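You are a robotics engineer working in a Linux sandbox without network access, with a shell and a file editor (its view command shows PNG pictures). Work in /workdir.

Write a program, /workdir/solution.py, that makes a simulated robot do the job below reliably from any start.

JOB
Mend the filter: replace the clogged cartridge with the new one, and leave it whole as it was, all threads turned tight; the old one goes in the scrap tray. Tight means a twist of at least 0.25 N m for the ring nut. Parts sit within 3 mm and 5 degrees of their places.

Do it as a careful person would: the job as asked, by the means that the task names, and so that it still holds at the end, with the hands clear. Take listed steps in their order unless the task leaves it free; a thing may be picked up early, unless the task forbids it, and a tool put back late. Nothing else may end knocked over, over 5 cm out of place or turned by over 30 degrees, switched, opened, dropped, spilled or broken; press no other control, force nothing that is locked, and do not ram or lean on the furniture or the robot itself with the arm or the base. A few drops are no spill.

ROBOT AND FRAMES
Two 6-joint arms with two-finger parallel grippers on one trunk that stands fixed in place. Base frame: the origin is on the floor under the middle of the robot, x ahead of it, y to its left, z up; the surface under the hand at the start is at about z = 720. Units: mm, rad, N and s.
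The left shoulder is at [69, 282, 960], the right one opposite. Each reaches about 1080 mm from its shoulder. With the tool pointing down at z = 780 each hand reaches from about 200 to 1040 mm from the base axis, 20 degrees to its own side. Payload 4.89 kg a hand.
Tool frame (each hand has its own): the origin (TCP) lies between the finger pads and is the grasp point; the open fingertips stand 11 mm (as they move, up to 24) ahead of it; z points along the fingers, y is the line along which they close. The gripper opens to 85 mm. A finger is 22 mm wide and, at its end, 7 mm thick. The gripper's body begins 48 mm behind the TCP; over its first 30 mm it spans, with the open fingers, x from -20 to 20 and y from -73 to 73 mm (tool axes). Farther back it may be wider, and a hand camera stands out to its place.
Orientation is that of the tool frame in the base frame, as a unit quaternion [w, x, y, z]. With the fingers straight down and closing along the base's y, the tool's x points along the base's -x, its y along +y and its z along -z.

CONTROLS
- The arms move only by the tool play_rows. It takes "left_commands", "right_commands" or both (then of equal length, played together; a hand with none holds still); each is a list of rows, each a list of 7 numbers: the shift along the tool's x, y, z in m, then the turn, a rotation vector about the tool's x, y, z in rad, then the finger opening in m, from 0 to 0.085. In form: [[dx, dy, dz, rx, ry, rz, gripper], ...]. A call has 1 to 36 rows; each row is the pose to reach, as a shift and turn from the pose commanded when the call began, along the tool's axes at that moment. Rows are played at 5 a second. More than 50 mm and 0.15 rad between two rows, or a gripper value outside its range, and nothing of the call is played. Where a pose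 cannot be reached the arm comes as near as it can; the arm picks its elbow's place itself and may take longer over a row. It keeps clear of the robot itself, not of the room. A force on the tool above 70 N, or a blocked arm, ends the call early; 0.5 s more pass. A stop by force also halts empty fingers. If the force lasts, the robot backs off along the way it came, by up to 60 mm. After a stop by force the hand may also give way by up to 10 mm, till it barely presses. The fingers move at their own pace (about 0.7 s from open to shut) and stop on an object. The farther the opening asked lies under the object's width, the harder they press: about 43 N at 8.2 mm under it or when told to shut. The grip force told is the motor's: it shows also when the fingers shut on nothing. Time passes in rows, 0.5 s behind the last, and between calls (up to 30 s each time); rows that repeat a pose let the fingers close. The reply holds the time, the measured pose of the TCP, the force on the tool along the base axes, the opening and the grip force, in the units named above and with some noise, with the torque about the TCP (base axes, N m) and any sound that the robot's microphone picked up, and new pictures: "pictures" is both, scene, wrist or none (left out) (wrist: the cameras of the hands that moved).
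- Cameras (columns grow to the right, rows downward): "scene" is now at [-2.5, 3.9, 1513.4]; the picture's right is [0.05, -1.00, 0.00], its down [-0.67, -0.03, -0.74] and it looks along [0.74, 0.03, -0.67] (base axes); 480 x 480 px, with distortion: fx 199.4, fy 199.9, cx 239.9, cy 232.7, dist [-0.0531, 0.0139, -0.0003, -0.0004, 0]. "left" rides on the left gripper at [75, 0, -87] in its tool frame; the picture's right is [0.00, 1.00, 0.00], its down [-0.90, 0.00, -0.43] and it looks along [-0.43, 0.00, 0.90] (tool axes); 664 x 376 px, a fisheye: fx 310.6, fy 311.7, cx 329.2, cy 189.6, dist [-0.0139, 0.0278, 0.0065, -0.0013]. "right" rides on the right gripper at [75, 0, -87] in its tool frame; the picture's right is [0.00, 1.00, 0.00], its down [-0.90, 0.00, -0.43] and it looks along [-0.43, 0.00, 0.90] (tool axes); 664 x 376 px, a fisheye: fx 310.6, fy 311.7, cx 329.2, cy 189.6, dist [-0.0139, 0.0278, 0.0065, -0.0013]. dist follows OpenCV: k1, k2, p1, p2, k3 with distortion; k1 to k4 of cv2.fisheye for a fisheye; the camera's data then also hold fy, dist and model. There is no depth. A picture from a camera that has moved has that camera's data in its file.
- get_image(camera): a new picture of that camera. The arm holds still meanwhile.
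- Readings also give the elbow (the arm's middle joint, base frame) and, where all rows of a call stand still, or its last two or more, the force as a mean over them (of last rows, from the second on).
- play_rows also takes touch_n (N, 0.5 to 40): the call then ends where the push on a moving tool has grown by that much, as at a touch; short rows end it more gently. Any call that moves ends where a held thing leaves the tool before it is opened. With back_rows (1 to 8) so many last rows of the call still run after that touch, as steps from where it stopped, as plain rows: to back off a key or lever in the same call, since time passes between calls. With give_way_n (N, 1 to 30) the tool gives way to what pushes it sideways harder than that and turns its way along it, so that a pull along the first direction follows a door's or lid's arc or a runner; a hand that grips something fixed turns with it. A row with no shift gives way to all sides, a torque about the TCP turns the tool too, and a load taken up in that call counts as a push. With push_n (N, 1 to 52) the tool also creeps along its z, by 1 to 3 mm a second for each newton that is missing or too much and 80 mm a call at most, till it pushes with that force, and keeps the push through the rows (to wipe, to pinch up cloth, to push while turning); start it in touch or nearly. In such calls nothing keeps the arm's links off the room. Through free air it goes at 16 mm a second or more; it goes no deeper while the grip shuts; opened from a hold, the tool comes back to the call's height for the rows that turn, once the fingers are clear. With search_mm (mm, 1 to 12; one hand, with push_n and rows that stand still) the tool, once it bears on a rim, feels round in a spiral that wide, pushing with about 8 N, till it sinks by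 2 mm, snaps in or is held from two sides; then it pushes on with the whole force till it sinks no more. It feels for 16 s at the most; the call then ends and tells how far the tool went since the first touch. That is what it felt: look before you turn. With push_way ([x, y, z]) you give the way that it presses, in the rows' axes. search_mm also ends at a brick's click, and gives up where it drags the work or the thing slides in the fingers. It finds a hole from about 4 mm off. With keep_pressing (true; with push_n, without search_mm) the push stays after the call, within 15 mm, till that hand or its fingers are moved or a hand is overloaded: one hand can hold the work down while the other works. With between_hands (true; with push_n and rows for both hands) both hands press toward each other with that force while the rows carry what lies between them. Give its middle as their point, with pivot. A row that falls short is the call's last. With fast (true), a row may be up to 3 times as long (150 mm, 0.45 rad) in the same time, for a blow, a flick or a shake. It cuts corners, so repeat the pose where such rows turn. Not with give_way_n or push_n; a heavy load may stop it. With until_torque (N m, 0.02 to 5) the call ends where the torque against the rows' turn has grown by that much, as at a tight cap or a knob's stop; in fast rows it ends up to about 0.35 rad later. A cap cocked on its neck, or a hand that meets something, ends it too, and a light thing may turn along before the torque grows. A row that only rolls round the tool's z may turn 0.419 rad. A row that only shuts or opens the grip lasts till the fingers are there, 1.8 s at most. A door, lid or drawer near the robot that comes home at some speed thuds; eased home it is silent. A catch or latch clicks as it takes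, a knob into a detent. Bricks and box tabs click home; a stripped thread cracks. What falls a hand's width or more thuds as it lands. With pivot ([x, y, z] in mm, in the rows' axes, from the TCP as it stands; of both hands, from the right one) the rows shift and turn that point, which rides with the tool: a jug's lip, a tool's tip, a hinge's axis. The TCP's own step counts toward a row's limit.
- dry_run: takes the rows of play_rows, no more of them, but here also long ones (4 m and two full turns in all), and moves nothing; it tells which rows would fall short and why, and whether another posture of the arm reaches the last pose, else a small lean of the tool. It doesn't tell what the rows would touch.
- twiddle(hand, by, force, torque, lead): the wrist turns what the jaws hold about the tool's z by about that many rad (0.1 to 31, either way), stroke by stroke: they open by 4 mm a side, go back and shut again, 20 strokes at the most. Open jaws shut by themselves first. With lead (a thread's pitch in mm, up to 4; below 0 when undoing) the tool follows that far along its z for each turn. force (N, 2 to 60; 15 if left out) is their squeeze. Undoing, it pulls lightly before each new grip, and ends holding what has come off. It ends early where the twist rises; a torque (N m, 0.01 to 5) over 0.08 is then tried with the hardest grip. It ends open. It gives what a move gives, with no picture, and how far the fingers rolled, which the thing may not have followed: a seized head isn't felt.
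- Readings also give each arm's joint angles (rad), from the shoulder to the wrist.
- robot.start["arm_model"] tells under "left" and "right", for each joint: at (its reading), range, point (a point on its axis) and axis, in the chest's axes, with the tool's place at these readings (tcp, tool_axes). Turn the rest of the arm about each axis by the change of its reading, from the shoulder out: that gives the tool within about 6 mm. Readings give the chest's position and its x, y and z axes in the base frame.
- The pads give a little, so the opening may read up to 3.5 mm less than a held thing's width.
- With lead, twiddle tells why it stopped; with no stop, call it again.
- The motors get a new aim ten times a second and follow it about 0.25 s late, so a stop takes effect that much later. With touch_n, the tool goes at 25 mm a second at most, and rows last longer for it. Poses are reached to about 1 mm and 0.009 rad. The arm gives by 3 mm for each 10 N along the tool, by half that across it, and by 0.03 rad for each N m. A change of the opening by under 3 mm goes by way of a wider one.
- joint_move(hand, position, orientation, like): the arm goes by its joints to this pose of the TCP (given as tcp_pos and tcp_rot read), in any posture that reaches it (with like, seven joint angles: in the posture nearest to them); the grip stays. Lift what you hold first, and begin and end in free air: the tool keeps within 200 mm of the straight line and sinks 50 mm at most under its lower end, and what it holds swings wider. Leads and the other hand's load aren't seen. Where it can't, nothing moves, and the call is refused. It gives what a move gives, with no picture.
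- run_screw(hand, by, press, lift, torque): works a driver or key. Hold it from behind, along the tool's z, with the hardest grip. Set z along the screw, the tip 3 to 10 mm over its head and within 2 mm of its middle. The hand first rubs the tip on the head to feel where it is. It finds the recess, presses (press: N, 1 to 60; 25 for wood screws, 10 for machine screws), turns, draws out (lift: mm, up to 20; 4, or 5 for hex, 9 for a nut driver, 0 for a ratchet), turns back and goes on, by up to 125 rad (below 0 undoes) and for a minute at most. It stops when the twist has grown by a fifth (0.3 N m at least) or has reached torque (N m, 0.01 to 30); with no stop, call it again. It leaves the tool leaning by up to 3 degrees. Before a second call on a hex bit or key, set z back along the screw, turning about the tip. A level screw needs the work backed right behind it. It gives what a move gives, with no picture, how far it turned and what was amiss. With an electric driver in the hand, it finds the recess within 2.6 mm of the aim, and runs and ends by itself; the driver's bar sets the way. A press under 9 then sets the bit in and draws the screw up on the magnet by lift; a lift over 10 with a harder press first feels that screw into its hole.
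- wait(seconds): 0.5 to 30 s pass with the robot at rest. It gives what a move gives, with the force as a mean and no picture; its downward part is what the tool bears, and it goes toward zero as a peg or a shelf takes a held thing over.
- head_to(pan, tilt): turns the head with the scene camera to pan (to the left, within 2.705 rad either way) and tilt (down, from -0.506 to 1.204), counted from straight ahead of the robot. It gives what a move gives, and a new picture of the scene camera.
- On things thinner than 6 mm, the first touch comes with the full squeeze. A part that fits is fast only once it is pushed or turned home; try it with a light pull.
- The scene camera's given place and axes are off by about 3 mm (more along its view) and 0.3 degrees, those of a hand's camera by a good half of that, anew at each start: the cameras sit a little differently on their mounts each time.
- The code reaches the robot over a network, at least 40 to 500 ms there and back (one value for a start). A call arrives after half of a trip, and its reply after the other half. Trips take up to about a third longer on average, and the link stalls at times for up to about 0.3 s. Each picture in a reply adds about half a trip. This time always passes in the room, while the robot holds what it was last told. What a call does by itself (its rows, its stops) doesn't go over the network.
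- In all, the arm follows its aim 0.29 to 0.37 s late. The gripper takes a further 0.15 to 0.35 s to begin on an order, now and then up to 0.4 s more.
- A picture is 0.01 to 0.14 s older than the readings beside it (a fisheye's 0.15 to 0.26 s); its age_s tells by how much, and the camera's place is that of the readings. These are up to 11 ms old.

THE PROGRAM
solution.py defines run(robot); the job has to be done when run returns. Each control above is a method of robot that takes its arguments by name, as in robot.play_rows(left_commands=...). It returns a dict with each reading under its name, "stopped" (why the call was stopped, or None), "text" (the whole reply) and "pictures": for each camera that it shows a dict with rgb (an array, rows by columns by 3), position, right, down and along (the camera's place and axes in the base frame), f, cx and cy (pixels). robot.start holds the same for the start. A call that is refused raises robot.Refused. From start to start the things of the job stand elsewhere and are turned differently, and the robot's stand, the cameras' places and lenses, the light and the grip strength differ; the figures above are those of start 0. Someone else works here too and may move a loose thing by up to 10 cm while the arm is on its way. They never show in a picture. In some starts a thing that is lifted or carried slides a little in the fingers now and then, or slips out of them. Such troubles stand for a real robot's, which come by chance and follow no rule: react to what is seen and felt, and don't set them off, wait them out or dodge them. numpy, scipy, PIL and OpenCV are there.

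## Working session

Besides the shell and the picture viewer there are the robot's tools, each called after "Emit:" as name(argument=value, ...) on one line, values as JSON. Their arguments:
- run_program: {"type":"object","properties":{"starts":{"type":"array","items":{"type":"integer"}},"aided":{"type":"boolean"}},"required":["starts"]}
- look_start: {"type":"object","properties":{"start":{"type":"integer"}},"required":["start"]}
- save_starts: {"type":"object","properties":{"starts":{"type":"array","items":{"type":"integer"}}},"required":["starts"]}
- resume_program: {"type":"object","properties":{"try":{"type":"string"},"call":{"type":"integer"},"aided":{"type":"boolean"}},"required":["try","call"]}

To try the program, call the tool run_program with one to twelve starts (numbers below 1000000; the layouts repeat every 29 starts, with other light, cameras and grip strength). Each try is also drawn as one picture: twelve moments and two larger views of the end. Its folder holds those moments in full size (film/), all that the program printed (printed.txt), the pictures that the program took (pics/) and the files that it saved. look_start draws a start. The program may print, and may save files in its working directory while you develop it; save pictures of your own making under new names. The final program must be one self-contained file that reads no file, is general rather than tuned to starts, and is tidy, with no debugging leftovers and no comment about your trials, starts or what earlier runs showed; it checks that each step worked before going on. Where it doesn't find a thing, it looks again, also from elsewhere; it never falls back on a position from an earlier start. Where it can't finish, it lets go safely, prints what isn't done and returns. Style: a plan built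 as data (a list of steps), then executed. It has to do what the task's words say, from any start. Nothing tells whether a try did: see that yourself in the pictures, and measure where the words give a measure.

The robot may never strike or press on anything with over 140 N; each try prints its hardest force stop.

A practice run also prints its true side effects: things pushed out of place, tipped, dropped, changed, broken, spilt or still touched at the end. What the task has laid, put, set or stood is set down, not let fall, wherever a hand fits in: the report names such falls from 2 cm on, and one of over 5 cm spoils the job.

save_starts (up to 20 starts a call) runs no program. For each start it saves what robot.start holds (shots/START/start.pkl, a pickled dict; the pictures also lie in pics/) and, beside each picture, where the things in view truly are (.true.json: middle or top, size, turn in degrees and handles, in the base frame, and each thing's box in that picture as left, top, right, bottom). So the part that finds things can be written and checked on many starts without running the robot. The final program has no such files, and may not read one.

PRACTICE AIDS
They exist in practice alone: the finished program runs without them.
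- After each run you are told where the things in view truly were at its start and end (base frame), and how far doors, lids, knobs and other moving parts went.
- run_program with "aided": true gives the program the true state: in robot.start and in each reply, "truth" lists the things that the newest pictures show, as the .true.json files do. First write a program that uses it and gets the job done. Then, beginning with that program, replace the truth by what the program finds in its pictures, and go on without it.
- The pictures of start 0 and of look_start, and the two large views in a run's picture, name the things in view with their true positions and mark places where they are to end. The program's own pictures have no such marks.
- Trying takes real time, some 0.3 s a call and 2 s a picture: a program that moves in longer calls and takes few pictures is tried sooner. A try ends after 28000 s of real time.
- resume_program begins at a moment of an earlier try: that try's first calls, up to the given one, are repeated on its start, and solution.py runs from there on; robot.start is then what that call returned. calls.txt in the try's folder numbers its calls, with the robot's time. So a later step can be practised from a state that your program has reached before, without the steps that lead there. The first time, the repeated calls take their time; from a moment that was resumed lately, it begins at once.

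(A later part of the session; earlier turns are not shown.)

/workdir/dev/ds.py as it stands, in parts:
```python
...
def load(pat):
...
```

```bash
cd /workdir; sed -n '/STEP put the dome/,$p' runs/019_start127/log.txt | head -40; cat dev/e2.py; cat dev/mont.py; ls runs/019_start127 runs/019_start127/pics | head -30
```

```text
STEP put the dome and the nut back errs (-1.8,0.2,1.8) (-1.8,1.7,0.8) turned 0.00
134 [427] l use/rest (429.8,430.0,1000.4) (0.00,-0.00,-0.00) F(-0.2,0.0,0.7) Mz 0.04 op 2.0 0.0 
135 [431] r inspect/look_from (455.6,-140.0,894.4) (-0.00,-0.00,0.00) F(-0.7,0.6,0.6) Mz -0.04 op 85.3 0.1 
136 [434] r inspect/look_from (455.2,-59.5,895.0) (-0.00,-0.00,0.00) F(-1.1,0.9,-0.2) Mz 0.01 op 85.3 0.1 
    FIT dome with its ring nut 2 0.84 (471.00,-99.76,730.25,0.00,1.57) err (-0.0,0.2,1.2)
137 [437] r take_dome/take (472.2,-100.1,835.2) (0.01,0.00,-0.00) F(0.1,-0.4,0.0) Mz 0.03 op 70.7 0.0 
    HOVER dome with its ring nut 1.01 (0.0,0.0)
138 [439] r take/settle (471.3,-100.2,835.2) (0.01,0.00,-0.00) F(-0.4,0.0,-0.1) Mz -0.01 op 70.7 0.0 
139 [442] r take_dome/take (470.6,-98.3,779.8) (-0.00,-0.00,-0.00) F(0.7,1.3,0.2) Mz 0.01 op 70.7 0.1 
140 [444] r take_dome/take (470.7,-98.5,779.8) (-0.00,-0.01,0.01) F(-0.6,-0.4,-0.4) Mz -0.01 op 40.2 39.2 
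141 [446] r take_dome/take (470.3,-98.5,803.6) (-0.00,-0.00,0.01) F(0.1,-0.5,-1.5) Mz -0.02 op 40.2 39.7 
       filter dome [471.0, -98.0, 786.0] -90.0 0 in tool (-0.6,0.4,17.6)
       ring nut [471.0, -99.0, 743.0] -40.0 0 in tool (-0.5,-1.0,60.6)
    SLIDE dome with its ring nut 0.72 (0.0,0.0,3.0) err (-0.5,1.0,5.3)
142 [450] r insert/carry (581.1,-4.7,940.7) (-0.00,-0.00,-0.00) F(-1.4,-1.1,2.0) Mz 0.02 op 30.2 0.1 ['heard: thud', 'stopped in row 11 (right hand): the held thing left the tool; the commanded pose is now the measured one']
       CHANGED filter dome [471.0, -98.0, 786.0] [490.0, -55.0, 748.0] 49.0 108
       CHANGED ring nut [471.0, -99.0, 743.0] [489.0, -56.0, 749.0] 3.0 107
SETBACK Setback('the dome with its ring nut slipped from the fingers')
143 [453] r inspect/look_from (614.9,-9.3,893.7) (-0.00,0.00,-0.01) F(-0.3,0.8,-0.5) Mz -0.01 op 85.2 0.0 
144 [456] r inspect/look_from (616.4,75.8,895.2) (0.00,-0.01,0.01) F(-0.3,0.0,-0.4) Mz -0.01 op 85.2 0.1 
    FIT dome with its ring nut 2 0.00 (511.55,-85.31,719.25,0.00,1.57) err (22.6,-29.3,-29.8)
145 [460] r find/look_from (608.2,-159.9,962.1) (-0.01,0.01,-0.00) F(0.6,-0.5,-0.5) Mz 0.0 op 85.2 0.1 
    FIT dome with its ring nut 1 0.12 (494.00,-16.00,725.50,0.00,1.57) err (5.0,40.0,-23.5)
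146 [463] r find/look_from (472.1,-300.1,958.0) (0.00,-0.00,-0.00) F(-0.6,-0.4,0.7) Mz 0.02 op 85.2 0.1 
    FIT dome with its ring nut 1 0.05 (489.00,-55.50,786.75,0.00,1.57) err (0.0,0.5,37.8)
147 [466] r find/look_from (620.6,-381.3,960.3) (0.01,0.00,0.00) F(1.1,0.0,-0.4) Mz 0.0 op 85.2 0.0 
    FIT dome with its ring nut 1 0.03 (586.50,-483.00,725.50,0.00,1.57) err (97.5,-427.0,-23.5)
148 [470] r find/look_from (471.6,-58.0,959.1) (-0.01,0.00,0.00) F(0.5,0.1,-0.1) Mz 0.0 op 85.2 0.0 
    FIT dome with its ring nut 1 0.24 (509.75,-34.00,719.75,0.00,1.57) err (20.8,22.0,-29.2)
149 [474] r find/look_from (620.8,60.3,961.3) (0.00,-0.00,-0.00) F(-0.3,0.4,0.4) Mz -0.01 op 85.2 0.0 
    FIT dome with its ring nut 1 0.11 (508.00,-69.75,774.75,0.00,1.57) err (19.0,-13.8,25.8)
150 [477] r find/look_from (469.1,199.6,960.7) (-0.01,-0.00,0.01) F(0.0,-0.6,-0.6) Mz 0.0 op 85.2 0.0 
    FIT dome with its ring nut 1 0.00 (305.75,-50.25,719.25,0.00,1.57) err (-183.2,5.8,-29.8)
151 [482] r find/look_from (351.3,-298.7,961.6) (0.01,0.00,-0.00) F(0.0,0.7,0.2) Mz 0.01 op 85.2 0.2 
    FIT dome with its ring nut 1 0.00 (273.75,-546.25,719.25,0.00,1.57) err (-215.2,-490.2,-29.8)
152 [486] r find/look_from (350.7,-0.3,960.3) (-0.00,0.00,0.00) F(-0.1,-0.2,0.0) Mz 0.0 op 85.2 0.1 
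    FIT dome with its ring nut 1 0.00 (273.75,-250.25,719.25,0.00,1.57) err (-215.2,-194.2,-29.8)
SETBACK Setback('the dome with its ring nut is nowhere to be seen')
153 [490] r inspect/look_from (616.6,-7.5,893.6) (-0.01,0.00,0.00) F(-0.5,-0.5,-0.3) Mz -0.01 op 85.2 0.2 
154 [493] r inspect/look_from (616.6,76.6,894.4) (0.00,0.00,-0.01) F(-0.2,0.0,-0.8) Mz -0.01 op 85.2 0.1 

def run(robot):
    job = Job(robot); arm = job.right
    job.axis = np.array([632., 35.]); job.turned = 0
    job.last_seen[DOME.name] = np.array([475., -100.])
    def show(tag):
        arm.look_from((arm.position[0] - 30, arm.position[1]), 960)
        print(tag, [(x['name'], x['centre'], x['yaw'], x['tilt']) for x in arm.reply['truth'] if x['name'] in ('ring nut', 'filter dome')])
    for h, d in ((60, (0, 1)), (100, (0, -1)), (100, (-.7, .7)), (150, (.7, -.7)), (150, (0, 1)), (150, (0, -1)), (150, (-1, 0)), (150, (1, 0))):
        job.headroom = TABLE + h
        try: job.take_dome()
        except Setback as e: print(e); return
        d = np.r_[d, 0]
        arm.move((arm.position - 50 * d, arm.angles))
        rows = [[*(25 * (k + 1) * d) @ arm.axes / 1000, 0, 0, 0, 0.0305 if k < 1 else 0.045] for k in range(7)]
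        arm.load = None; arm.grip = 45
        arm.reply = robot.play_rows(right_commands=np.array(rows).tolist()); arm.read(arm.reply, 0)
        show((h, d))
        job.last_seen[DOME.name] = np.array([x['centre'][:2] for x in arm.reply['truth'] if x['name'] == 'ring nut'][0])
import sys
from PIL import Image, ImageDraw
out=sys.argv[1]; cols=int(sys.argv[2]); sc=float(sys.argv[3]); fs=sys.argv[4:]
ims=[Image.open(f).convert('RGB') for f in fs]
w=int(max(i.width for i in ims)*sc); h=int(max(i.height for i in ims)*sc)
W=Image.new('RGB',(w*cols,h*((len(ims)+cols-1)//cols)))
for k,i in enumerate(ims):
    j=i.resize((int(i.width*sc),int(i.height*sc)),Image.LANCZOS)
    ImageDraw.Draw(j).text((3,3),'/'.join(fs[k].split('/')[-3:]),fill=(255,0,255))
    W.paste(j,(w*(k%cols),h*(k//cols)))
W.save(out)
runs/019_start127:
calls.txt
data.pkl
film
film.png
log.txt
pics
printed.txt
solution.py

runs/019_start127/pics:
000_left.json
000_left.png
000_right.json
000_right.png
000_scene.json
000_scene.png
002_right.json
002_right.png
004_right.json
004_right.png
005_right.json
005_right.png
008_left.json
008_left.png
010_left.json
010_left.png
011_left.json
011_left.png
013_left.json
```

```bash
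cd /workdir; cp dev/sol.py solution.py; cp dev/sol.py dev/sol_v2.py
```

```text
(no output)
```

Emit:
run_program(starts=[211,212,219,221,224,225,226,227,228,229,230,231])

```text
start 211: the program ran to its end; ended at 617 s after 180 calls; force stops 0; side effects: none; picture: runs/020_start211/film.png
truly, at the start (base frame, mm): filter dome middle [632.0, -15.0, 812.0], turned -90.0 degrees; new cartridge middle [591.0, 171.0, 754.0], turned -155.0 degrees; ring nut middle [632.0, -15.0, 769.0], turned -90.0 degrees; scrap tray top [557.0, -295.0, 724.0], turned -90.0 degrees; cartridge rack middle [567.0, 255.0, 732.0], turned -90.0 degrees; scrap tray middle [557.0, -295.0, 735.0], turned -90.0 degrees; filter leaflet middle [864.0, 66.0, 853.0], turned -86.0 degrees; air coupling middle [582.0, -500.0, 757.0], turned -90.0 degrees; brass stem middle [532.0, -500.0, 759.0], turned -90.0 degrees
truly, at the end (base frame, mm): filter dome middle [632.0, -15.0, 812.0], turned -90.0 degrees; new cartridge middle [632.0, -15.0, 801.0], turned -155.0 degrees; ring nut middle [632.0, -15.0, 769.0], turned -56.0 degrees; clogged cartridge middle [559.0, -284.0, 738.0], turned -91.0 degrees; scrap tray top [557.0, -295.0, 724.0], turned -90.0 degrees; brass stem middle [432.0, -500.0, 759.0], turned -90.0 degrees; brass stem middle [482.0, -500.0, 759.0], turned -90.0 degrees; brass stem middle [432.0, -550.0, 759.0], turned -90.0 degrees; brass stem middle [532.0, -500.0, 759.0], turned -90.0 degrees; brass stem middle [482.0, -550.0, 759.0], turned -90.0 degrees; black hose plug middle [444.0, 519.0, 727.0], turned -146.0 degrees; blue hose plug middle [394.0, 519.0, 727.0], turned -146.0 degrees; brass stem middle [532.0, -550.0, 759.0],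 turned -90.0 degrees; yellow lead plug middle [494.0, 519.0, 727.0], turned -146.0 degrees; air coupling middle [582.0, -500.0, 757.0], turned -90.0 degrees; stem rack middle [507.0, -525.0, 733.0], turned -90.0 degrees
The filter is mended.

start 212: the program ran to its end; ended at 607 s after 198 calls; force stops 0; side effects: none; picture: runs/020_start212/film.png
truly, at the start (base frame, mm): filter dome middle [632.0, 35.0, 812.0], turned -90.0 degrees; new cartridge middle [461.0, 273.0, 734.0], turned 149.0 degrees; ring nut middle [632.0, 35.0, 769.0], turned -90.0 degrees; scrap tray top [557.0, -245.0, 724.0], turned -90.0 degrees; cartridge rack middle [537.0, 315.0, 732.0], turned -121.0 degrees; scrap tray middle [557.0, -245.0, 735.0], turned -90.0 degrees; filter leaflet middle [823.0, 43.0, 853.0], turned -97.0 degrees; air coupling middle [582.0, -450.0, 757.0], turned -90.0 degrees; brass stem middle [532.0, -450.0, 759.0], turned -90.0 degrees; yellow lead plug middle [494.0, 569.0, 727.0], turned -146.0 degrees; exhaust silencer middle [582.0, -500.0, 758.0], turned -90.0 degrees; black hose plug middle [444.0, 569.0, 727.0], turned -146.0 degrees; brass stem middle [482.0, -450.0, 759.0], turned -90.0 degrees; brass stem middle [532.0, -500.0, 759.0], turned -90.0 degrees; blue hose plug middle [394.0, 569.0, 727.0], turned -146.0 degrees; stem rack middle [507.0, -475.0, 733.0], turned -90.0 degrees
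truly, at the end (base frame, mm): filter dome middle [632.0, 35.0, 812.0], turned -90.0 degrees; new cartridge middle [632.0, 35.0, 801.0], turned -154.0 degrees; ring nut middle [632.0, 35.0, 769.0], turned -53.0 degrees; clogged cartridge middle [559.0, -243.0, 738.0], turned -91.0 degrees; scrap tray top [557.0, -245.0, 724.0], turned -90.0 degrees; brass stem middle [432.0, -450.0, 759.0], turned -90.0 degrees; brass stem middle [482.0, -450.0, 759.0], turned -90.0 degrees; brass stem middle [432.0, -500.0, 759.0], turned -90.0 degrees; brass stem middle [482.0, -500.0, 759.0], turned -90.0 degrees; brass stem middle [532.0, -450.0, 759.0], turned -90.0 degrees; brass stem middle [532.0, -500.0, 759.0], turned -90.0 degrees; air coupling middle [582.0, -450.0, 757.0], turned -90.0 degrees; stem rack middle [507.0, -475.0, 733.0], turned -90.0 degrees; exhaust silencer middle [582.0, -500.0, 758.0], turned -90.0 degrees; black hose plug middle [444.0, 569.0, 727.0], turned -146.0 degrees; blue hose plug middle [394.0, 569.0, 727.0], turned -146.0 degrees
The filter is mended.

start 219: the program ran to its end; ended at 556 s after 180 calls; force stops 0; side effects: none; picture: runs/020_start219/film.png
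truly, at the start (base frame, mm): filter dome middle [632.0, 35.0, 812.0], turned -90.0 degrees; new cartridge middle [628.0, 173.0, 754.0], turned 1.0 degrees; ring nut middle [632.0, 35.0, 769.0], turned -90.0 degrees; scrap tray top [557.0, -245.0, 724.0], turned -90.0 degrees; scrap tray middle [557.0, -245.0, 735.0], turned -90.0 degrees; cartridge rack middle [567.0, 305.0, 732.0], turned -90.0 degrees; brass stem middle [532.0, -450.0, 759.0], turned -90.0 degrees; air coupling middle [582.0, -450.0, 757.0], turned -90.0 degrees; brass stem middle [482.0, -450.0, 759.0], turned -90.0 degrees; brass stem middle [432.0, -450.0, 759.0], turned -90.0 degrees; exhaust silencer middle [582.0, -500.0, 758.0], turned -90.0 degrees; brass stem middle [532.0, -500.0, 759.0], turned -90.0 degrees; brass stem middle [482.0, -500.0, 759.0], turned -90.0 degrees; stem rack middle [507.0, -475.0, 733.0], turned -90.0 degrees; brass stem middle [432.0, -500.0, 759.0], turned -90.0 degrees; filter leaflet middle [866.0, -67.0, 853.0], turned -85.0 degrees
truly, at the end (base frame, mm): filter dome middle [632.0, 35.0, 812.0], turned -90.0 degrees; new cartridge middle [632.0, 35.0, 801.0], turned 1.0 degrees; ring nut middle [632.0, 35.0, 769.0], turned -56.0 degrees; clogged cartridge middle [562.0, -244.0, 738.0], turned -90.0 degrees; scrap tray top [557.0, -245.0, 724.0], turned -90.0 degrees; brass stem middle [432.0, -450.0, 759.0], turned -90.0 degrees; brass stem middle [482.0, -450.0, 759.0], turned -90.0 degrees; brass stem middle [432.0, -500.0, 759.0], turned -90.0 degrees; brass stem middle [482.0, -500.0, 759.0], turned -90.0 degrees; brass stem middle [532.0, -450.0, 759.0], turned -90.0 degrees; brass stem middle [532.0, -500.0, 759.0], turned -90.0 degrees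; air coupling middle [582.0, -450.0, 757.0], turned -90.0 degrees; stem rack middle [507.0, -475.0, 733.0], turned -90.0 degrees; exhaust silencer middle [582.0, -500.0, 758.0], turned -90.0 degrees; black hose plug middle [444.0, 569.0, 727.0], turned -146.0 degrees; blue hose plug middle [394.0, 569.0, 727.0], turned -146.0 degrees
The filter is mended.

start 221: the program ran to its end; ended at 575 s after 199 calls; force stops 0; side effects: none; picture: runs/020_start221/film.png
truly, at the start (base frame, mm): filter dome middle [632.0, 35.0, 812.0], turned -90.0 degrees; new cartridge middle [644.0, 168.0, 754.0], turned -60.0 degrees; ring nut middle [632.0, 35.0, 769.0], turned -90.0 degrees; scrap tray top [557.0, -245.0, 724.0], turned -90.0 degrees; scrap tray middle [557.0, -245.0, 735.0], turned -90.0 degrees; cartridge rack middle [567.0, 305.0, 732.0], turned -90.0 degrees; air coupling middle [582.0, -450.0, 757.0], turned -90.0 degrees; filter leaflet middle [838.0, 71.0, 853.0], turned -84.0 degrees; brass stem middle [532.0, -450.0, 759.0], turned -90.0 degrees; brass stem middle [482.0, -450.0, 759.0], turned -90.0 degrees; exhaust silencer middle [582.0, -500.0, 758.0], turned -90.0 degrees; brass stem middle [532.0, -500.0, 759.0], turned -90.0 degrees; brass stem middle [432.0, -450.0, 759.0], turned -90.0 degrees; stem rack middle [507.0, -475.0, 733.0], turned -90.0 degrees; brass stem middle [482.0, -500.0, 759.0], turned -90.0 degrees
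truly, at the end (base frame, mm): filter dome middle [632.0, 35.0, 812.0], turned -89.0 degrees; new cartridge middle [632.0, 35.0, 801.0], turned -60.0 degrees; ring nut middle [632.0, 35.0, 769.0], turned 12.0 degrees; clogged cartridge middle [563.0, -250.0, 738.0], turned -89.0 degrees; scrap tray top [557.0, -245.0, 724.0], turned -90.0 degrees; brass stem middle [432.0, -450.0, 759.0], turned -90.0 degrees; brass stem middle [482.0, -450.0, 759.0], turned -90.0 degrees; brass stem middle [432.0, -500.0, 759.0], turned -90.0 degrees; brass stem middle [482.0, -500.0, 759.0], turned -90.0 degrees; brass stem middle [532.0, -450.0, 759.0], turned -90.0 degrees; brass stem middle [532.0, -500.0, 759.0], turned -90.0 degrees; stem rack middle [507.0, -475.0, 733.0], turned -90.0 degrees; air coupling middle [582.0, -450.0, 757.0], turned -90.0 degrees; exhaust silencer middle [582.0, -500.0, 758.0], turned -90.0 degrees; black hose plug middle [444.0, 569.0, 727.0], turned -146.0 degrees; blue hose plug middle [394.0, 569.0, 727.0], turned -146.0 degrees
stand the dome and the nut aside: the dome with its ring nut slid in the fingers
The filter is mended.

start 224: the program ran to its end; ended at 633 s after 212 calls; force stops 0; side effects: none; picture: runs/020_start224/film.png
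truly, at the start (base frame, mm): filter dome middle [632.0, 35.0, 812.0], turned -90.0 degrees; new cartridge middle [692.0, 281.0, 734.0], turned 25.0 degrees; ring nut middle [632.0, 35.0, 769.0], turned -90.0 degrees; scrap tray top [557.0, -245.0, 724.0], turned -90.0 degrees; scrap tray middle [557.0, -245.0, 735.0], turned -90.0 degrees; cartridge rack middle [612.0, 344.0, 732.0], turned -57.0 degrees; filter leaflet middle [813.0, 84.0, 853.0], turned -91.0 degrees; brass stem middle [532.0, -450.0, 759.0], turned -90.0 degrees; air coupling middle [582.0, -450.0, 757.0], turned -90.0 degrees; brass stem middle [482.0, -450.0, 759.0], turned -90.0 degrees; brass stem middle [432.0, -450.0, 759.0], turned -90.0 degrees
truly, at the end (base frame, mm): filter dome middle [632.0, 35.0, 812.0], turned -88.0 degrees; new cartridge middle [632.0, 35.0, 801.0], turned 134.0 degrees; ring nut middle [632.0, 35.0, 769.0], turned 12.0 degrees; clogged cartridge middle [560.0, -241.0, 738.0], turned -90.0 degrees; scrap tray top [557.0, -245.0, 724.0], turned -90.0 degrees; brass stem middle [432.0, -450.0, 759.0], turned -90.0 degrees; brass stem middle [482.0, -450.0, 759.0], turned -90.0 degrees; brass stem middle [432.0, -500.0, 759.0], turned -90.0 degrees; brass stem middle [482.0, -500.0, 759.0], turned -90.0 degrees; brass stem middle [532.0, -450.0, 759.0], turned -90.0 degrees; brass stem middle [532.0, -500.0, 759.0], turned -90.0 degrees; air coupling middle [582.0, -450.0, 757.0], turned -90.0 degrees; stem rack middle [507.0, -475.0, 733.0], turned -90.0 degrees; exhaust silencer middle [582.0, -500.0, 758.0], turned -90.0 degrees; black hose plug middle [444.0, 569.0, 727.0], turned -146.0 degrees; blue hose plug middle [394.0, 569.0, 727.0], turned -146.0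 degrees
stand the dome and the nut aside: the dome with its ring nut slid in the fingers
The filter is mended.

start 225: the program ran to its end; ended at 577 s after 192 calls; force stops 0; side effects: none; picture: runs/020_start225/film.png
truly, at the start (base frame, mm): filter dome middle [632.0, 85.0, 812.0], turned -90.0 degrees; new cartridge middle [669.0, 225.0, 734.0], turned -114.0 degrees; ring nut middle [632.0, 85.0, 769.0], turned -90.0 degrees; scrap tray top [557.0, -195.0, 724.0], turned -90.0 degrees; scrap tray middle [557.0, -195.0, 735.0], turned -90.0 degrees; cartridge rack middle [567.0, 279.0, 732.0], turned -117.0 degrees; filter leaflet middle [799.0, 121.0, 853.0], turned -94.0 degrees; brass stem middle [532.0, -400.0, 759.0], turned -90.0 degrees; air coupling middle [582.0, -400.0, 757.0], turned -90.0 degrees; brass stem middle [482.0, -400.0, 759.0], turned -90.0 degrees; brass stem middle [432.0, -400.0, 759.0], turned -90.0 degrees; exhaust silencer middle [582.0, -450.0, 758.0], turned -90.0 degrees; brass stem middle [532.0, -450.0, 759.0], turned -90.0 degrees
truly, at the end (base frame, mm): filter dome middle [632.0, 85.0, 812.0], turned -90.0 degrees; new cartridge middle [632.0, 85.0, 801.0], turned -30.0 degrees; ring nut middle [632.0, 85.0, 769.0], turned -53.0 degrees; clogged cartridge middle [559.0, -194.0, 738.0], turned -90.0 degrees; scrap tray top [557.0, -195.0, 724.0], turned -90.0 degrees; brass stem middle [432.0, -450.0, 759.0], turned -90.0 degrees; brass stem middle [432.0, -400.0, 759.0], turned -90.0 degrees; brass stem middle [482.0, -450.0, 759.0], turned -90.0 degrees; brass stem middle [482.0, -400.0, 759.0], turned -90.0 degrees; brass stem middle [532.0, -450.0, 759.0], turned -90.0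 degrees; brass stem middle [532.0, -400.0, 759.0], turned -90.0 degrees; exhaust silencer middle [582.0, -450.0, 758.0], turned -90.0 degrees; stem rack middle [507.0, -425.0, 733.0], turned -90.0 degrees; air coupling middle [582.0, -400.0, 757.0], turned -90.0 degrees; black hose plug middle [444.0, 619.0, 727.0], turned -146.0 degrees; blue hose plug middle [394.0, 619.0, 727.0], turned -146.0 degrees
The filter is mended.

start 226: the program ran to its end; ended at 600 s after 188 calls; force stops 0; side effects: none; picture: runs/020_start226/film.png
truly, at the start (base frame, mm): filter dome middle [632.0, 35.0, 812.0], turned -90.0 degrees; new cartridge middle [547.0, 390.0, 754.0], turned 69.0 degrees; ring nut middle [632.0, 35.0, 769.0], turned -90.0 degrees; scrap tray top [557.0, -245.0, 724.0], turned -90.0 degrees; cartridge rack middle [567.0, 305.0, 732.0], turned -90.0 degrees; scrap tray middle [557.0, -245.0, 735.0], turned -90.0 degrees; filter leaflet middle [808.0, -50.0, 853.0], turned -83.0 degrees; air coupling middle [582.0, -450.0, 757.0], turned -90.0 degrees; brass stem middle [532.0, -450.0, 759.0], turned -90.0 degrees; brass stem middle [482.0, -450.0, 759.0], turned -90.0 degrees; yellow lead plug middle [494.0, 569.0, 727.0], turned -146.0 degrees; exhaust silencer middle [582.0, -500.0, 758.0], turned -90.0 degrees; brass stem middle [432.0, -450.0, 759.0], turned -90.0 degrees; brass stem middle [532.0, -500.0, 759.0], turned -90.0 degrees
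truly, at the end (base frame, mm): filter dome middle [632.0, 35.0, 812.0], turned -96.0 degrees; new cartridge middle [632.0, 35.0, 801.0], turned 70.0 degrees; ring nut middle [632.0, 35.0, 769.0], turned -61.0 degrees; clogged cartridge middle [560.0, -247.0, 738.0], turned -90.0 degrees; scrap tray top [557.0, -245.0, 724.0], turned -90.0 degrees; brass stem middle [432.0, -450.0, 759.0], turned -90.0 degrees; brass stem middle [482.0, -450.0, 759.0], turned -90.0 degrees; brass stem middle [432.0, -500.0, 759.0], turned -90.0 degrees; brass stem middle [482.0, -500.0, 759.0], turned -90.0 degrees; brass stem middle [532.0, -450.0, 759.0], turned -90.0 degrees; brass stem middle [532.0, -500.0, 759.0], turned -90.0 degrees; air coupling middle [582.0, -450.0, 757.0], turned -90.0 degrees; stem rack middle [507.0, -475.0, 733.0], turned -90.0 degrees; exhaust silencer middle [582.0, -500.0, 758.0], turned -90.0 degrees; black hose plug middle [444.0, 569.0, 727.0], turned -146.0 degrees; blue hose plug middle [394.0, 569.0, 727.0], turned -146.0 degrees
put the dome and the nut back: the dome with its ring nut slipped from the fingers
The filter is mended.

start 227: the program ran to its end; ended at 638 s after 218 calls; force stops 0; side effects: none; picture: runs/020_start227/film.png
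truly, at the start (base frame, mm): filter dome middle [632.0, 35.0, 812.0], turned -90.0 degrees; new cartridge middle [548.0, 318.0, 754.0], turned -7.0 degrees; ring nut middle [632.0, 35.0, 769.0], turned -90.0 degrees; scrap tray top [557.0, -245.0, 724.0], turned -90.0 degrees; cartridge rack middle [622.0, 263.0, 732.0], turned -97.0 degrees; scrap tray middle [557.0, -245.0, 735.0], turned -90.0 degrees; filter leaflet middle [839.0, 129.0, 853.0], turned -86.0 degrees
truly, at the end (base frame, mm): filter dome middle [632.0, 35.0, 812.0], turned -90.0 degrees; new cartridge middle [632.0, 35.0, 801.0], turned 139.0 degrees; ring nut middle [632.0, 35.0, 769.0], turned -56.0 degrees; clogged cartridge middle [562.0, -245.0, 738.0], turned -90.0 degrees; scrap tray top [557.0, -245.0, 724.0], turned -90.0 degrees; brass stem middle [432.0, -450.0, 759.0], turned -90.0 degrees; brass stem middle [482.0, -450.0, 759.0], turned -90.0 degrees; brass stem middle [432.0, -500.0, 759.0], turned -90.0 degrees; brass stem middle [482.0, -500.0, 759.0], turned -90.0 degrees; brass stem middle [532.0, -450.0, 759.0], turned -90.0 degrees; brass stem middle [532.0, -500.0, 759.0], turned -90.0 degrees; air coupling middle [582.0, -450.0, 757.0], turned -90.0 degrees; stem rack middle [507.0, -475.0, 733.0], turned -90.0 degrees; exhaust silencer middle [582.0, -500.0, 758.0], turned -90.0 degrees; black hose plug middle [444.0, 569.0, 727.0], turned -146.0 degrees; blue hose plug middle [394.0, 569.0, 727.0], turned -146.0 degrees
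push the new cartridge home: the new cartridge slipped from the fingers
The filter is mended.

start 228: the program ran to its end; ended at 570 s after 189 calls; force stops 0; side effects: none; picture: runs/020_start228/film.png
truly, at the start (base frame, mm): filter dome middle [632.0, 35.0, 812.0], turned -90.0 degrees; new cartridge middle [560.0, 217.0, 754.0], turned -102.0 degrees; ring nut middle [632.0, 35.0, 769.0], turned -90.0 degrees; scrap tray top [557.0, -245.0, 724.0], turned -90.0 degrees; scrap tray middle [557.0, -245.0, 735.0], turned -90.0 degrees; cartridge rack middle [567.0, 305.0, 732.0], turned -90.0 degrees; brass stem middle [482.0, -450.0, 759.0], turned -90.0 degrees; brass stem middle [532.0, -450.0, 759.0], turned -90.0 degrees; air coupling middle [582.0, -450.0, 757.0], turned -90.0 degrees; brass stem middle [432.0, -450.0, 759.0], turned -90.0 degrees; brass stem middle [482.0, -500.0, 759.0], turned -90.0 degrees; brass stem middle [532.0, -500.0, 759.0], turned -90.0 degrees; exhaust silencer middle [582.0, -500.0, 758.0], turned -90.0 degrees; brass stem middle [432.0, -500.0, 759.0], turned -90.0 degrees; stem rack middle [507.0, -475.0, 733.0], turned -90.0 degrees
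truly, at the end (base frame, mm): filter dome middle [632.0, 35.0, 812.0], turned -91.0 degrees; new cartridge middle [632.0, 35.0, 801.0], turned -103.0 degrees; ring nut middle [632.0, 35.0, 769.0], turned -61.0 degrees; clogged cartridge middle [559.0, -248.0, 738.0], turned -90.0 degrees; scrap tray top [557.0, -245.0, 724.0], turned -90.0 degrees; brass stem middle [432.0, -450.0, 759.0], turned -90.0 degrees; brass stem middle [482.0, -450.0, 759.0], turned -90.0 degrees; brass stem middle [432.0, -500.0, 759.0], turned -90.0 degrees; brass stem middle [482.0, -500.0, 759.0], turned -90.0 degrees; brass stem middle [532.0, -450.0, 759.0], turned -90.0 degrees; brass stem middle [532.0, -500.0, 759.0], turned -90.0 degrees; stem rack middle [507.0, -475.0, 733.0], turned -90.0 degrees; air coupling middle [582.0, -450.0, 757.0], turned -90.0 degrees; exhaust silencer middle [582.0, -500.0, 758.0], turned -90.0 degrees; black hose plug middle [444.0, 569.0, 727.0], turned -146.0 degrees; blue hose plug middle [394.0, 569.0, 727.0], turned -146.0 degrees
The filter is mended.

start 229: the program ran to its end; ended at 562 s after 188 calls; force stops 0; side effects: none; picture: runs/020_start229/film.png
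truly, at the start (base frame, mm): filter dome middle [632.0, 35.0, 812.0], turned -90.0 degrees; new cartridge middle [667.0, 240.0, 754.0], turned 56.0 degrees; ring nut middle [632.0, 35.0, 769.0], turned -90.0 degrees; scrap tray top [557.0, -245.0, 724.0], turned -90.0 degrees; filter leaflet middle [835.0, 119.0, 853.0], turned -89.0 degrees; cartridge rack middle [596.0, 268.0, 732.0], turned -68.0 degrees; scrap tray middle [557.0, -245.0, 735.0], turned -90.0 degrees; air coupling middle [582.0, -450.0, 757.0], turned -90.0 degrees; brass stem middle [532.0, -450.0, 759.0], turned -90.0 degrees; brass stem middle [482.0, -450.0, 759.0], turned -90.0 degrees; brass stem middle [432.0, -450.0, 759.0], turned -90.0 degrees
truly, at the end (base frame, mm): filter dome middle [632.0, 35.0, 812.0], turned -90.0 degrees; new cartridge middle [632.0, 34.0, 801.0], turned 56.0 degrees; ring nut middle [632.0, 35.0, 769.0], turned -51.0 degrees; clogged cartridge middle [563.0, -250.0, 738.0], turned -90.0 degrees; scrap tray top [557.0, -245.0, 724.0], turned -90.0 degrees; brass stem middle [432.0, -450.0, 759.0], turned -90.0 degrees; brass stem middle [482.0, -450.0, 759.0], turned -90.0 degrees; brass stem middle [432.0, -500.0, 759.0], turned -90.0 degrees; brass stem middle [482.0, -500.0, 759.0], turned -90.0 degrees; brass stem middle [532.0, -450.0, 759.0], turned -90.0 degrees; brass stem middle [532.0, -500.0, 759.0], turned -90.0 degrees; air coupling middle [582.0, -450.0, 757.0], turned -90.0 degrees; stem rack middle [507.0, -475.0, 733.0], turned -90.0 degrees; exhaust silencer middle [582.0, -500.0, 758.0], turned -90.0 degrees; black hose plug middle [444.0, 569.0, 727.0], turned -146.0 degrees; blue hose plug middle [394.0, 569.0, 727.0], turned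 -146.0 degrees
The filter is mended.

start 230: the program ran to its end; ended at 520 s after 176 calls; force stops 0; side effects: none; picture: runs/020_start230/film.png
truly, at the start (base frame, mm): filter dome middle [632.0, 35.0, 812.0], turned -90.0 degrees; new cartridge middle [525.0, 323.0, 754.0], turned 134.0 degrees; ring nut middle [632.0, 35.0, 769.0], turned -90.0 degrees; scrap tray top [557.0, -245.0, 724.0], turned -90.0 degrees; cartridge rack middle [594.0, 364.0, 732.0], turned -61.0 degrees; scrap tray middle [557.0, -245.0, 735.0], turned -90.0 degrees; filter leaflet middle [843.0, 77.0, 853.0], turned -88.0 degrees; yellow lead plug middle [494.0, 569.0, 727.0], turned -146.0 degrees
truly, at the end (base frame, mm): filter dome middle [632.0, 35.0, 812.0], turned -90.0 degrees; new cartridge middle [632.0, 35.0, 801.0], turned 134.0 degrees; ring nut middle [632.0, 35.0, 769.0], turned -56.0 degrees; clogged cartridge middle [562.0, -245.0, 738.0], turned -90.0 degrees; scrap tray top [557.0, -245.0, 724.0], turned -90.0 degrees; brass stem middle [432.0, -450.0, 759.0], turned -90.0 degrees; brass stem middle [482.0, -450.0, 759.0], turned -90.0 degrees; brass stem middle [432.0, -500.0, 759.0], turned -90.0 degrees; brass stem middle [482.0, -500.0, 759.0], turned -90.0 degrees; brass stem middle [532.0, -450.0, 759.0], turned -90.0 degrees; brass stem middle [532.0, -500.0, 759.0], turned -90.0 degrees; air coupling middle [582.0, -450.0, 757.0], turned -90.0 degrees; stem rack middle [507.0, -475.0, 733.0], turned -90.0 degrees; exhaust silencer middle [582.0, -500.0, 758.0], turned -90.0 degrees; black hose plug middle [444.0, 569.0, 727.0], turned -146.0 degrees; blue hose plug middle [394.0, 569.0, 727.0], turned -146.0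 degrees
The filter is mended.

start 231: the program ran to its end; ended at 583 s after 186 calls; force stops 0; side effects: none; picture: runs/020_start231/film.png
truly, at the start (base frame, mm): filter dome middle [632.0, 85.0, 812.0], turned -90.0 degrees; new cartridge middle [481.0, 364.0, 754.0], turned 104.0 degrees; ring nut middle [632.0, 85.0, 769.0], turned -90.0 degrees; scrap tray top [557.0, -195.0, 724.0], turned -90.0 degrees; scrap tray middle [557.0, -195.0, 735.0], turned -90.0 degrees; cartridge rack middle [567.0, 355.0, 732.0], turned -90.0 degrees; yellow lead plug middle [494.0, 619.0, 727.0], turned -146.0 degrees; brass stem middle [532.0, -400.0, 759.0], turned -90.0 degrees; air coupling middle [582.0, -400.0, 757.0], turned -90.0 degrees; filter leaflet middle [847.0, 60.0, 853.0], turned -91.0 degrees; black hose plug middle [444.0, 619.0, 727.0], turned -146.0 degrees; brass stem middle [482.0, -400.0, 759.0], turned -90.0 degrees; brass stem middle [432.0, -400.0, 759.0], turned -90.0 degrees
truly, at the end (base frame, mm): filter dome middle [632.0, 85.0, 812.0], turned -88.0 degrees; new cartridge middle [632.0, 85.0, 801.0], turned 105.0 degrees; ring nut middle [632.0, 85.0, 769.0], turned -54.0 degrees; clogged cartridge middle [560.0, -195.0, 738.0], turned -90.0 degrees; scrap tray top [557.0, -195.0, 724.0], turned -90.0 degrees; brass stem middle [432.0, -450.0, 759.0], turned -90.0 degrees; brass stem middle [432.0, -400.0, 759.0], turned -90.0 degrees; brass stem middle [482.0, -450.0, 759.0], turned -90.0 degrees; brass stem middle [482.0, -400.0, 759.0], turned -90.0 degrees; brass stem middle [532.0, -450.0, 759.0], turned -90.0 degrees; brass stem middle [532.0, -400.0, 759.0], turned -90.0 degrees; exhaust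 silencer middle [582.0, -450.0, 758.0], turned -90.0 degrees; stem rack middle [507.0, -425.0, 733.0], turned -90.0 degrees; air coupling middle [582.0, -400.0, 757.0], turned -90.0 degrees; cartridge rack middle [567.0, 355.0, 732.0], turned -90.0 degrees; black hose plug middle [444.0, 619.0, 727.0], turned -146.0 degrees
The filter is mended.
```

View /workdir/runs/020_start226/film.png

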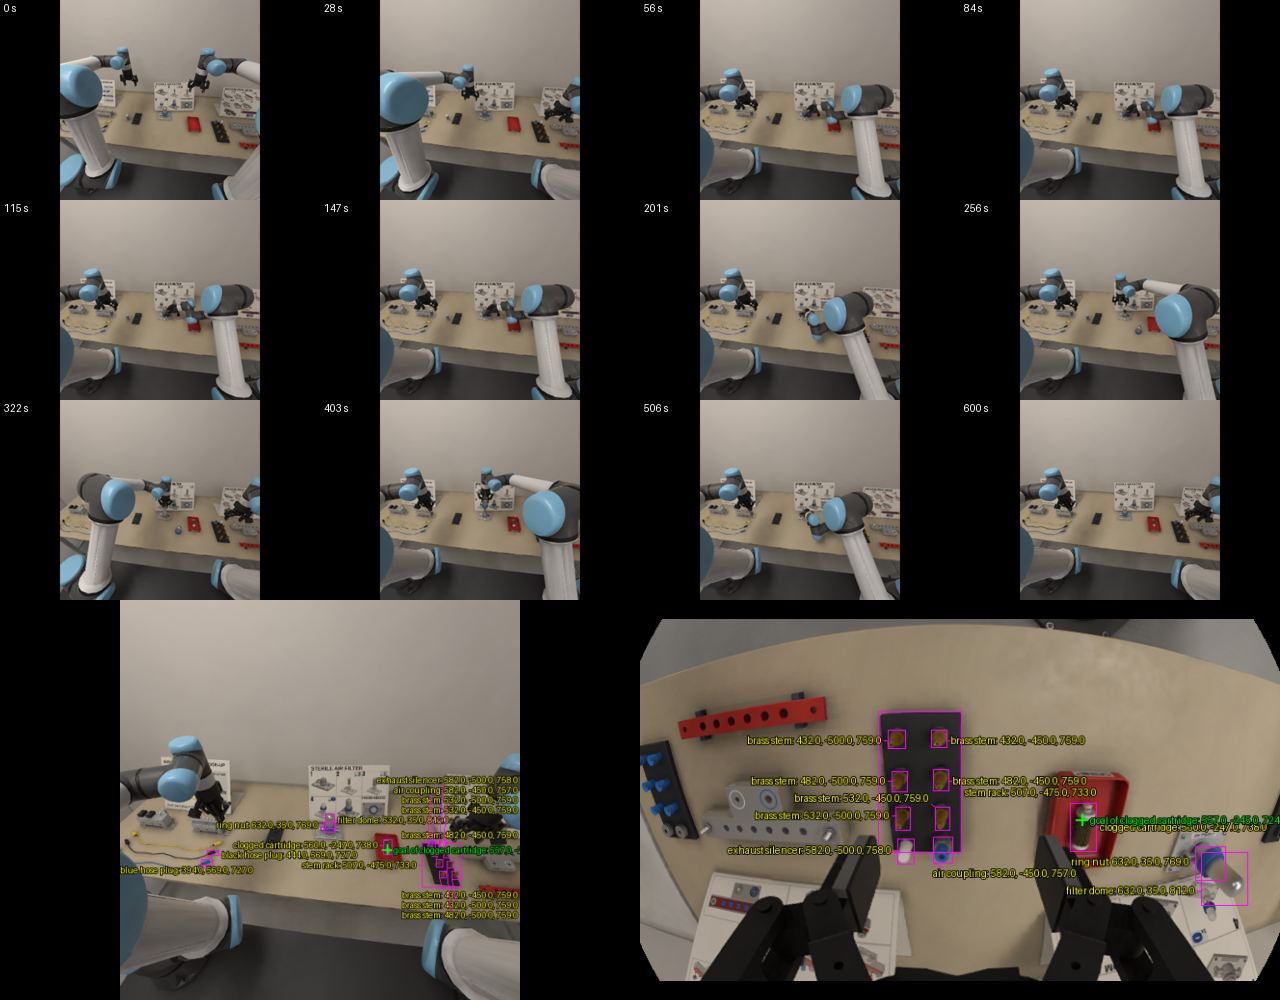

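```bash
cd /workdir; ls runs/019_start127/pics | tail -90 | grep png | tr '\n' ' '; python3 dev/mont.py /tmp/m.png 2 1.2 runs/019_start127/pics/{143,144,145,148}_right.png
```

```text
172_right.png 174_right.png 175_right.png 179_right.png 180_right.png 181_right.png 182_right.png 184_right.png 185_right.png 186_right.png 187_right.png 188_right.png 189_right.png 190_right.png 192_right.png 193_right.png 194_right.png 195_right.png 196_right.png 197_right.png 198_right.png 199_right.png 201_right.png 202_right.png 203_right.png 204_right.png 205_right.png 206_right.png 207_right.png 208_right.png 210_right.png 211_right.png 212_right.png 213_right.png 214_right.png 215_right.png 216_right.png 217_right.png 219_right.png 220_right.png 221_right.png 222_right.png 223_right.png 224_right.png 225_right.png Traceback (most recent call last):
  File "/workdir/dev/mont.py", line 4, in <module>
    ims=[Image.open(f).convert('RGB') for f in fs]
         ~~~~~~~~~~^^^
    fp = builtins.open(filename, "rb")
FileNotFoundError: [Errno 2] No such file or directory: 'runs/019_start127/pics/143_right.png'
```

```bash
cd /workdir; cat > dev/dump.py <<'E'
import sys,pickle
from PIL import Image
D=pickle.load(open(sys.argv[1]+'/data.pkl','rb'))
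for n in map(int,sys.argv[2:]):
    for d in D:
        if d['n']==n: Image.fromarray(d['pic']['rgb']).save(f'/tmp/d{n}.png')
E
python3 dev/dump.py runs/019_start127 143 144 145 148; python3 dev/mont.py /tmp/m.png 2 1.3 /tmp/d143.png /tmp/d144.png /tmp/d145.png /tmp/d148.png runs/018_start17/pics/15[5-6]_right.png
```

```text
(no output)
```

View /tmp/m.png

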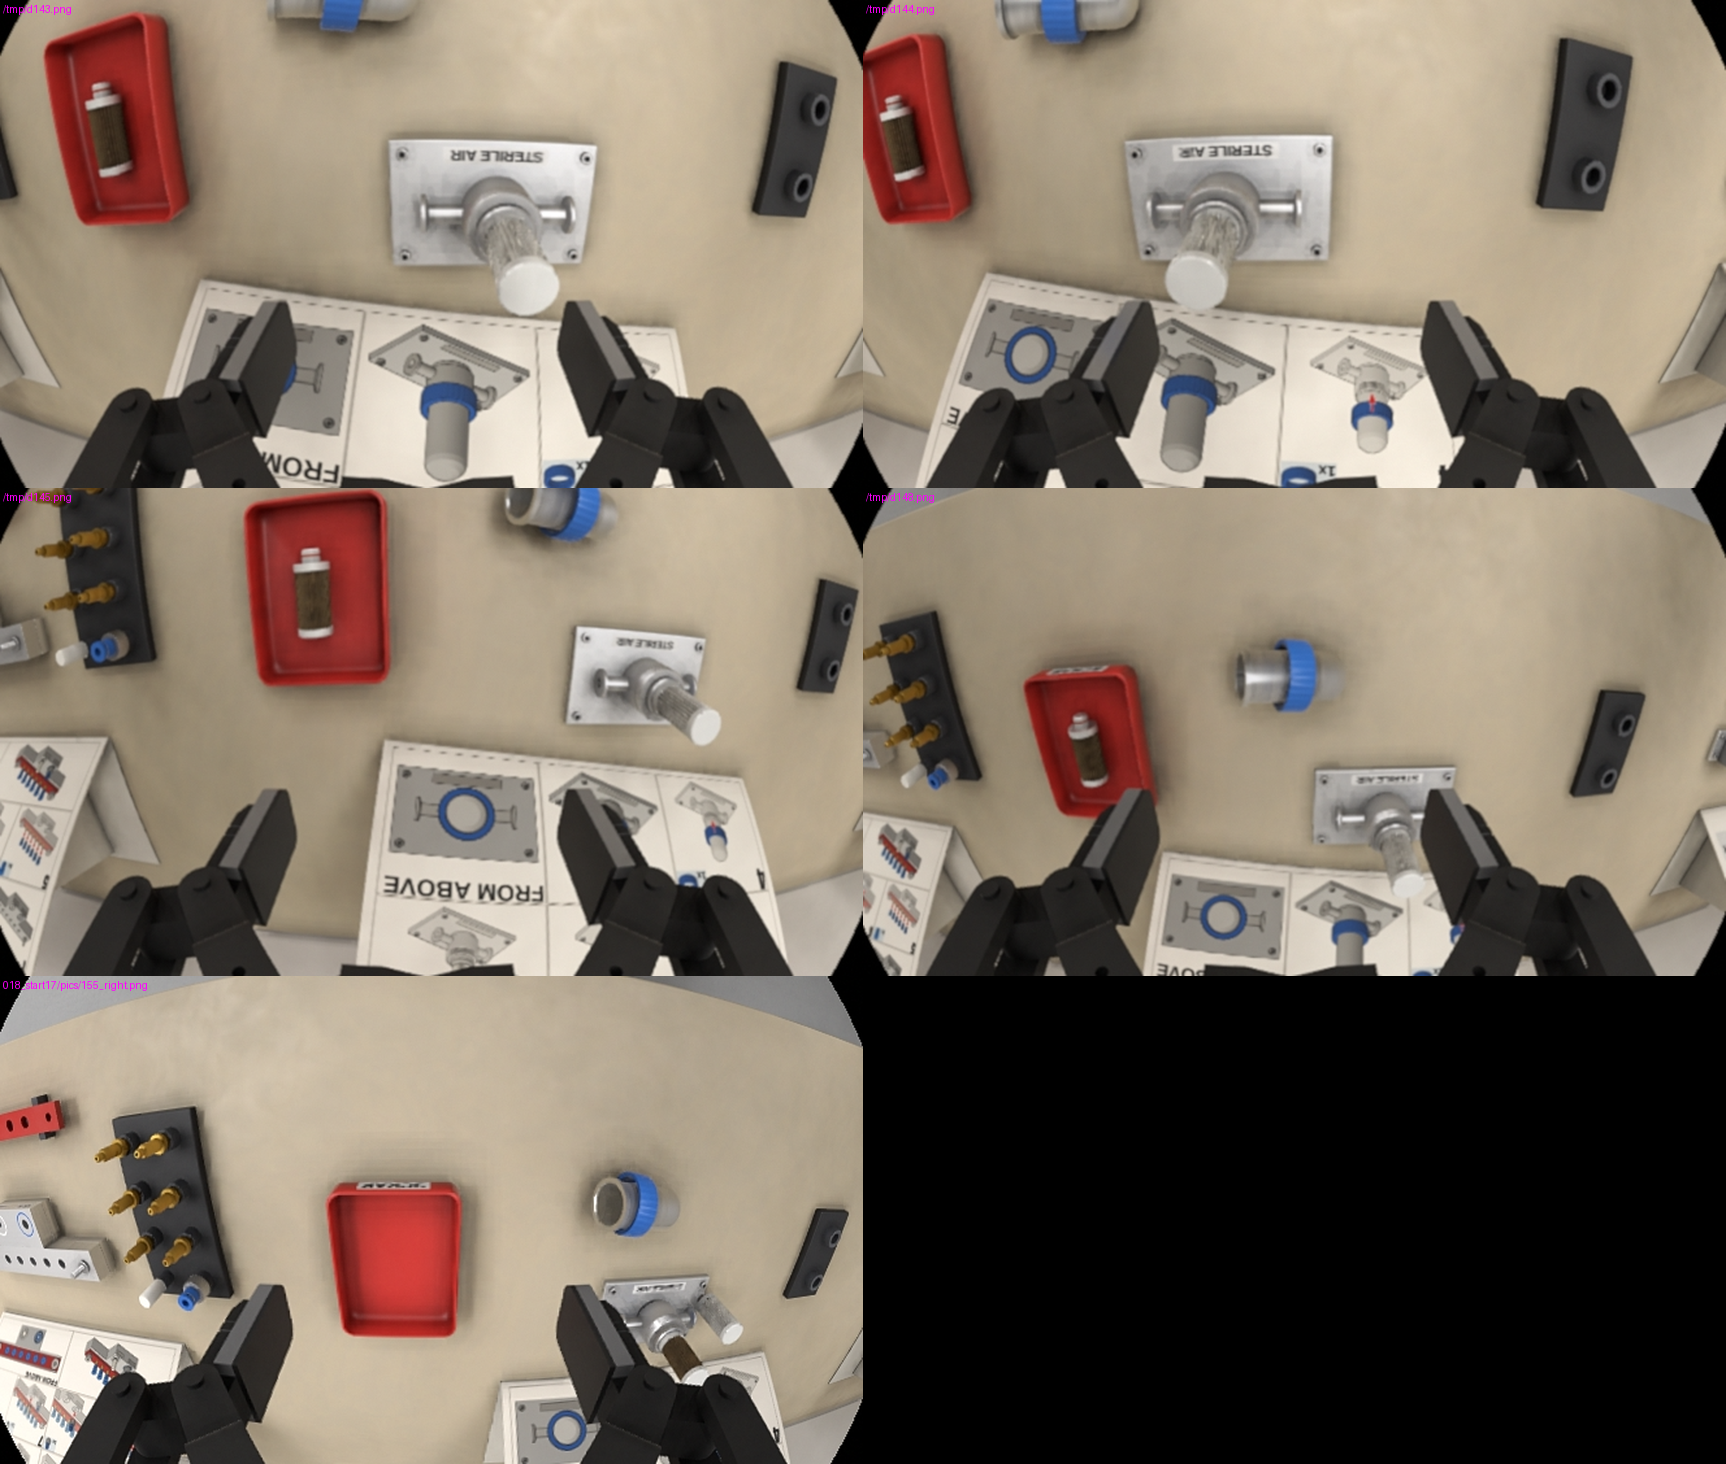

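```bash
cd /workdir; python3 - <<'E'
import pickle
D=pickle.load(open('runs/019_start127/data.pkl','rb'))
for d in D:
    if d['n']==148:
        for t in d['truth']:
            if t['name'] in('filter dome','ring nut','new cartridge'): print(t)
E
cat runs/018_start17/printed.txt; sed -n 90,100p runs/017_start17/calls.txt | cut -c1-200; python3 - <<'E'
from PIL import Image
a=Image.open('/tmp/d148.png').crop((260,90,400,200)).resize((840,660),Image.LANCZOS)
b=Image.open('/workdir/runs/018_start17/pics/157_right.png')
b.save('/tmp/b.png'); a.save('/tmp/a.png')
E
python3 dev/mont.py /tmp/m.png 2 1 /tmp/a.png runs/018_start17/pics/15[7-9]_right.png
```

```text
{'name': 'filter dome', 'centre': [490.0, -55.0, 748.0], 'size': [45.0, 45.0, 84.0], 'yaw': 49.0, 'tilt': 107, 'foot_top_z': [709.0, 786.0]}
{'name': 'new cartridge', 'centre': [632.0, 35.0, 801.0], 'size': [28.0, 28.0, 69.0], 'yaw': 27.0, 'tilt': 0, 'foot_top_z': [766.0, 835.0]}
{'name': 'ring nut', 'centre': [489.0, -56.0, 749.0], 'size': [56.0, 56.0, 19.0], 'yaw': 3.0, 'tilt': 107, 'foot_top_z': [709.0, 789.0]}
(60, array([0, 1, 0])) [('filter dome', [476.0, -90.0, 762.0], -89.0, 0), ('ring nut', [475.0, -90.0, 729.0], -44.0, 0)]
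(100, array([ 0, -1,  0])) [('filter dome', [495.0, -26.0, 746.0], 12.0, 104), ('ring nut', [492.0, -39.0, 748.0], -9.0, 91)]
the dome with its ring nut is nowhere to be seen
90 258.4 s play_rows
91 260.5 s play_rows
92 262.7 s play_rows
93 264.2 s play_rows
94 265.8 s play_rows
95 268.3 s play_rows
96 270.5 s play_rows
97 273.1 s play_rows
98 275.1 s play_rows
99 279.1 s play_rows
100 280.3 s play_rows
```

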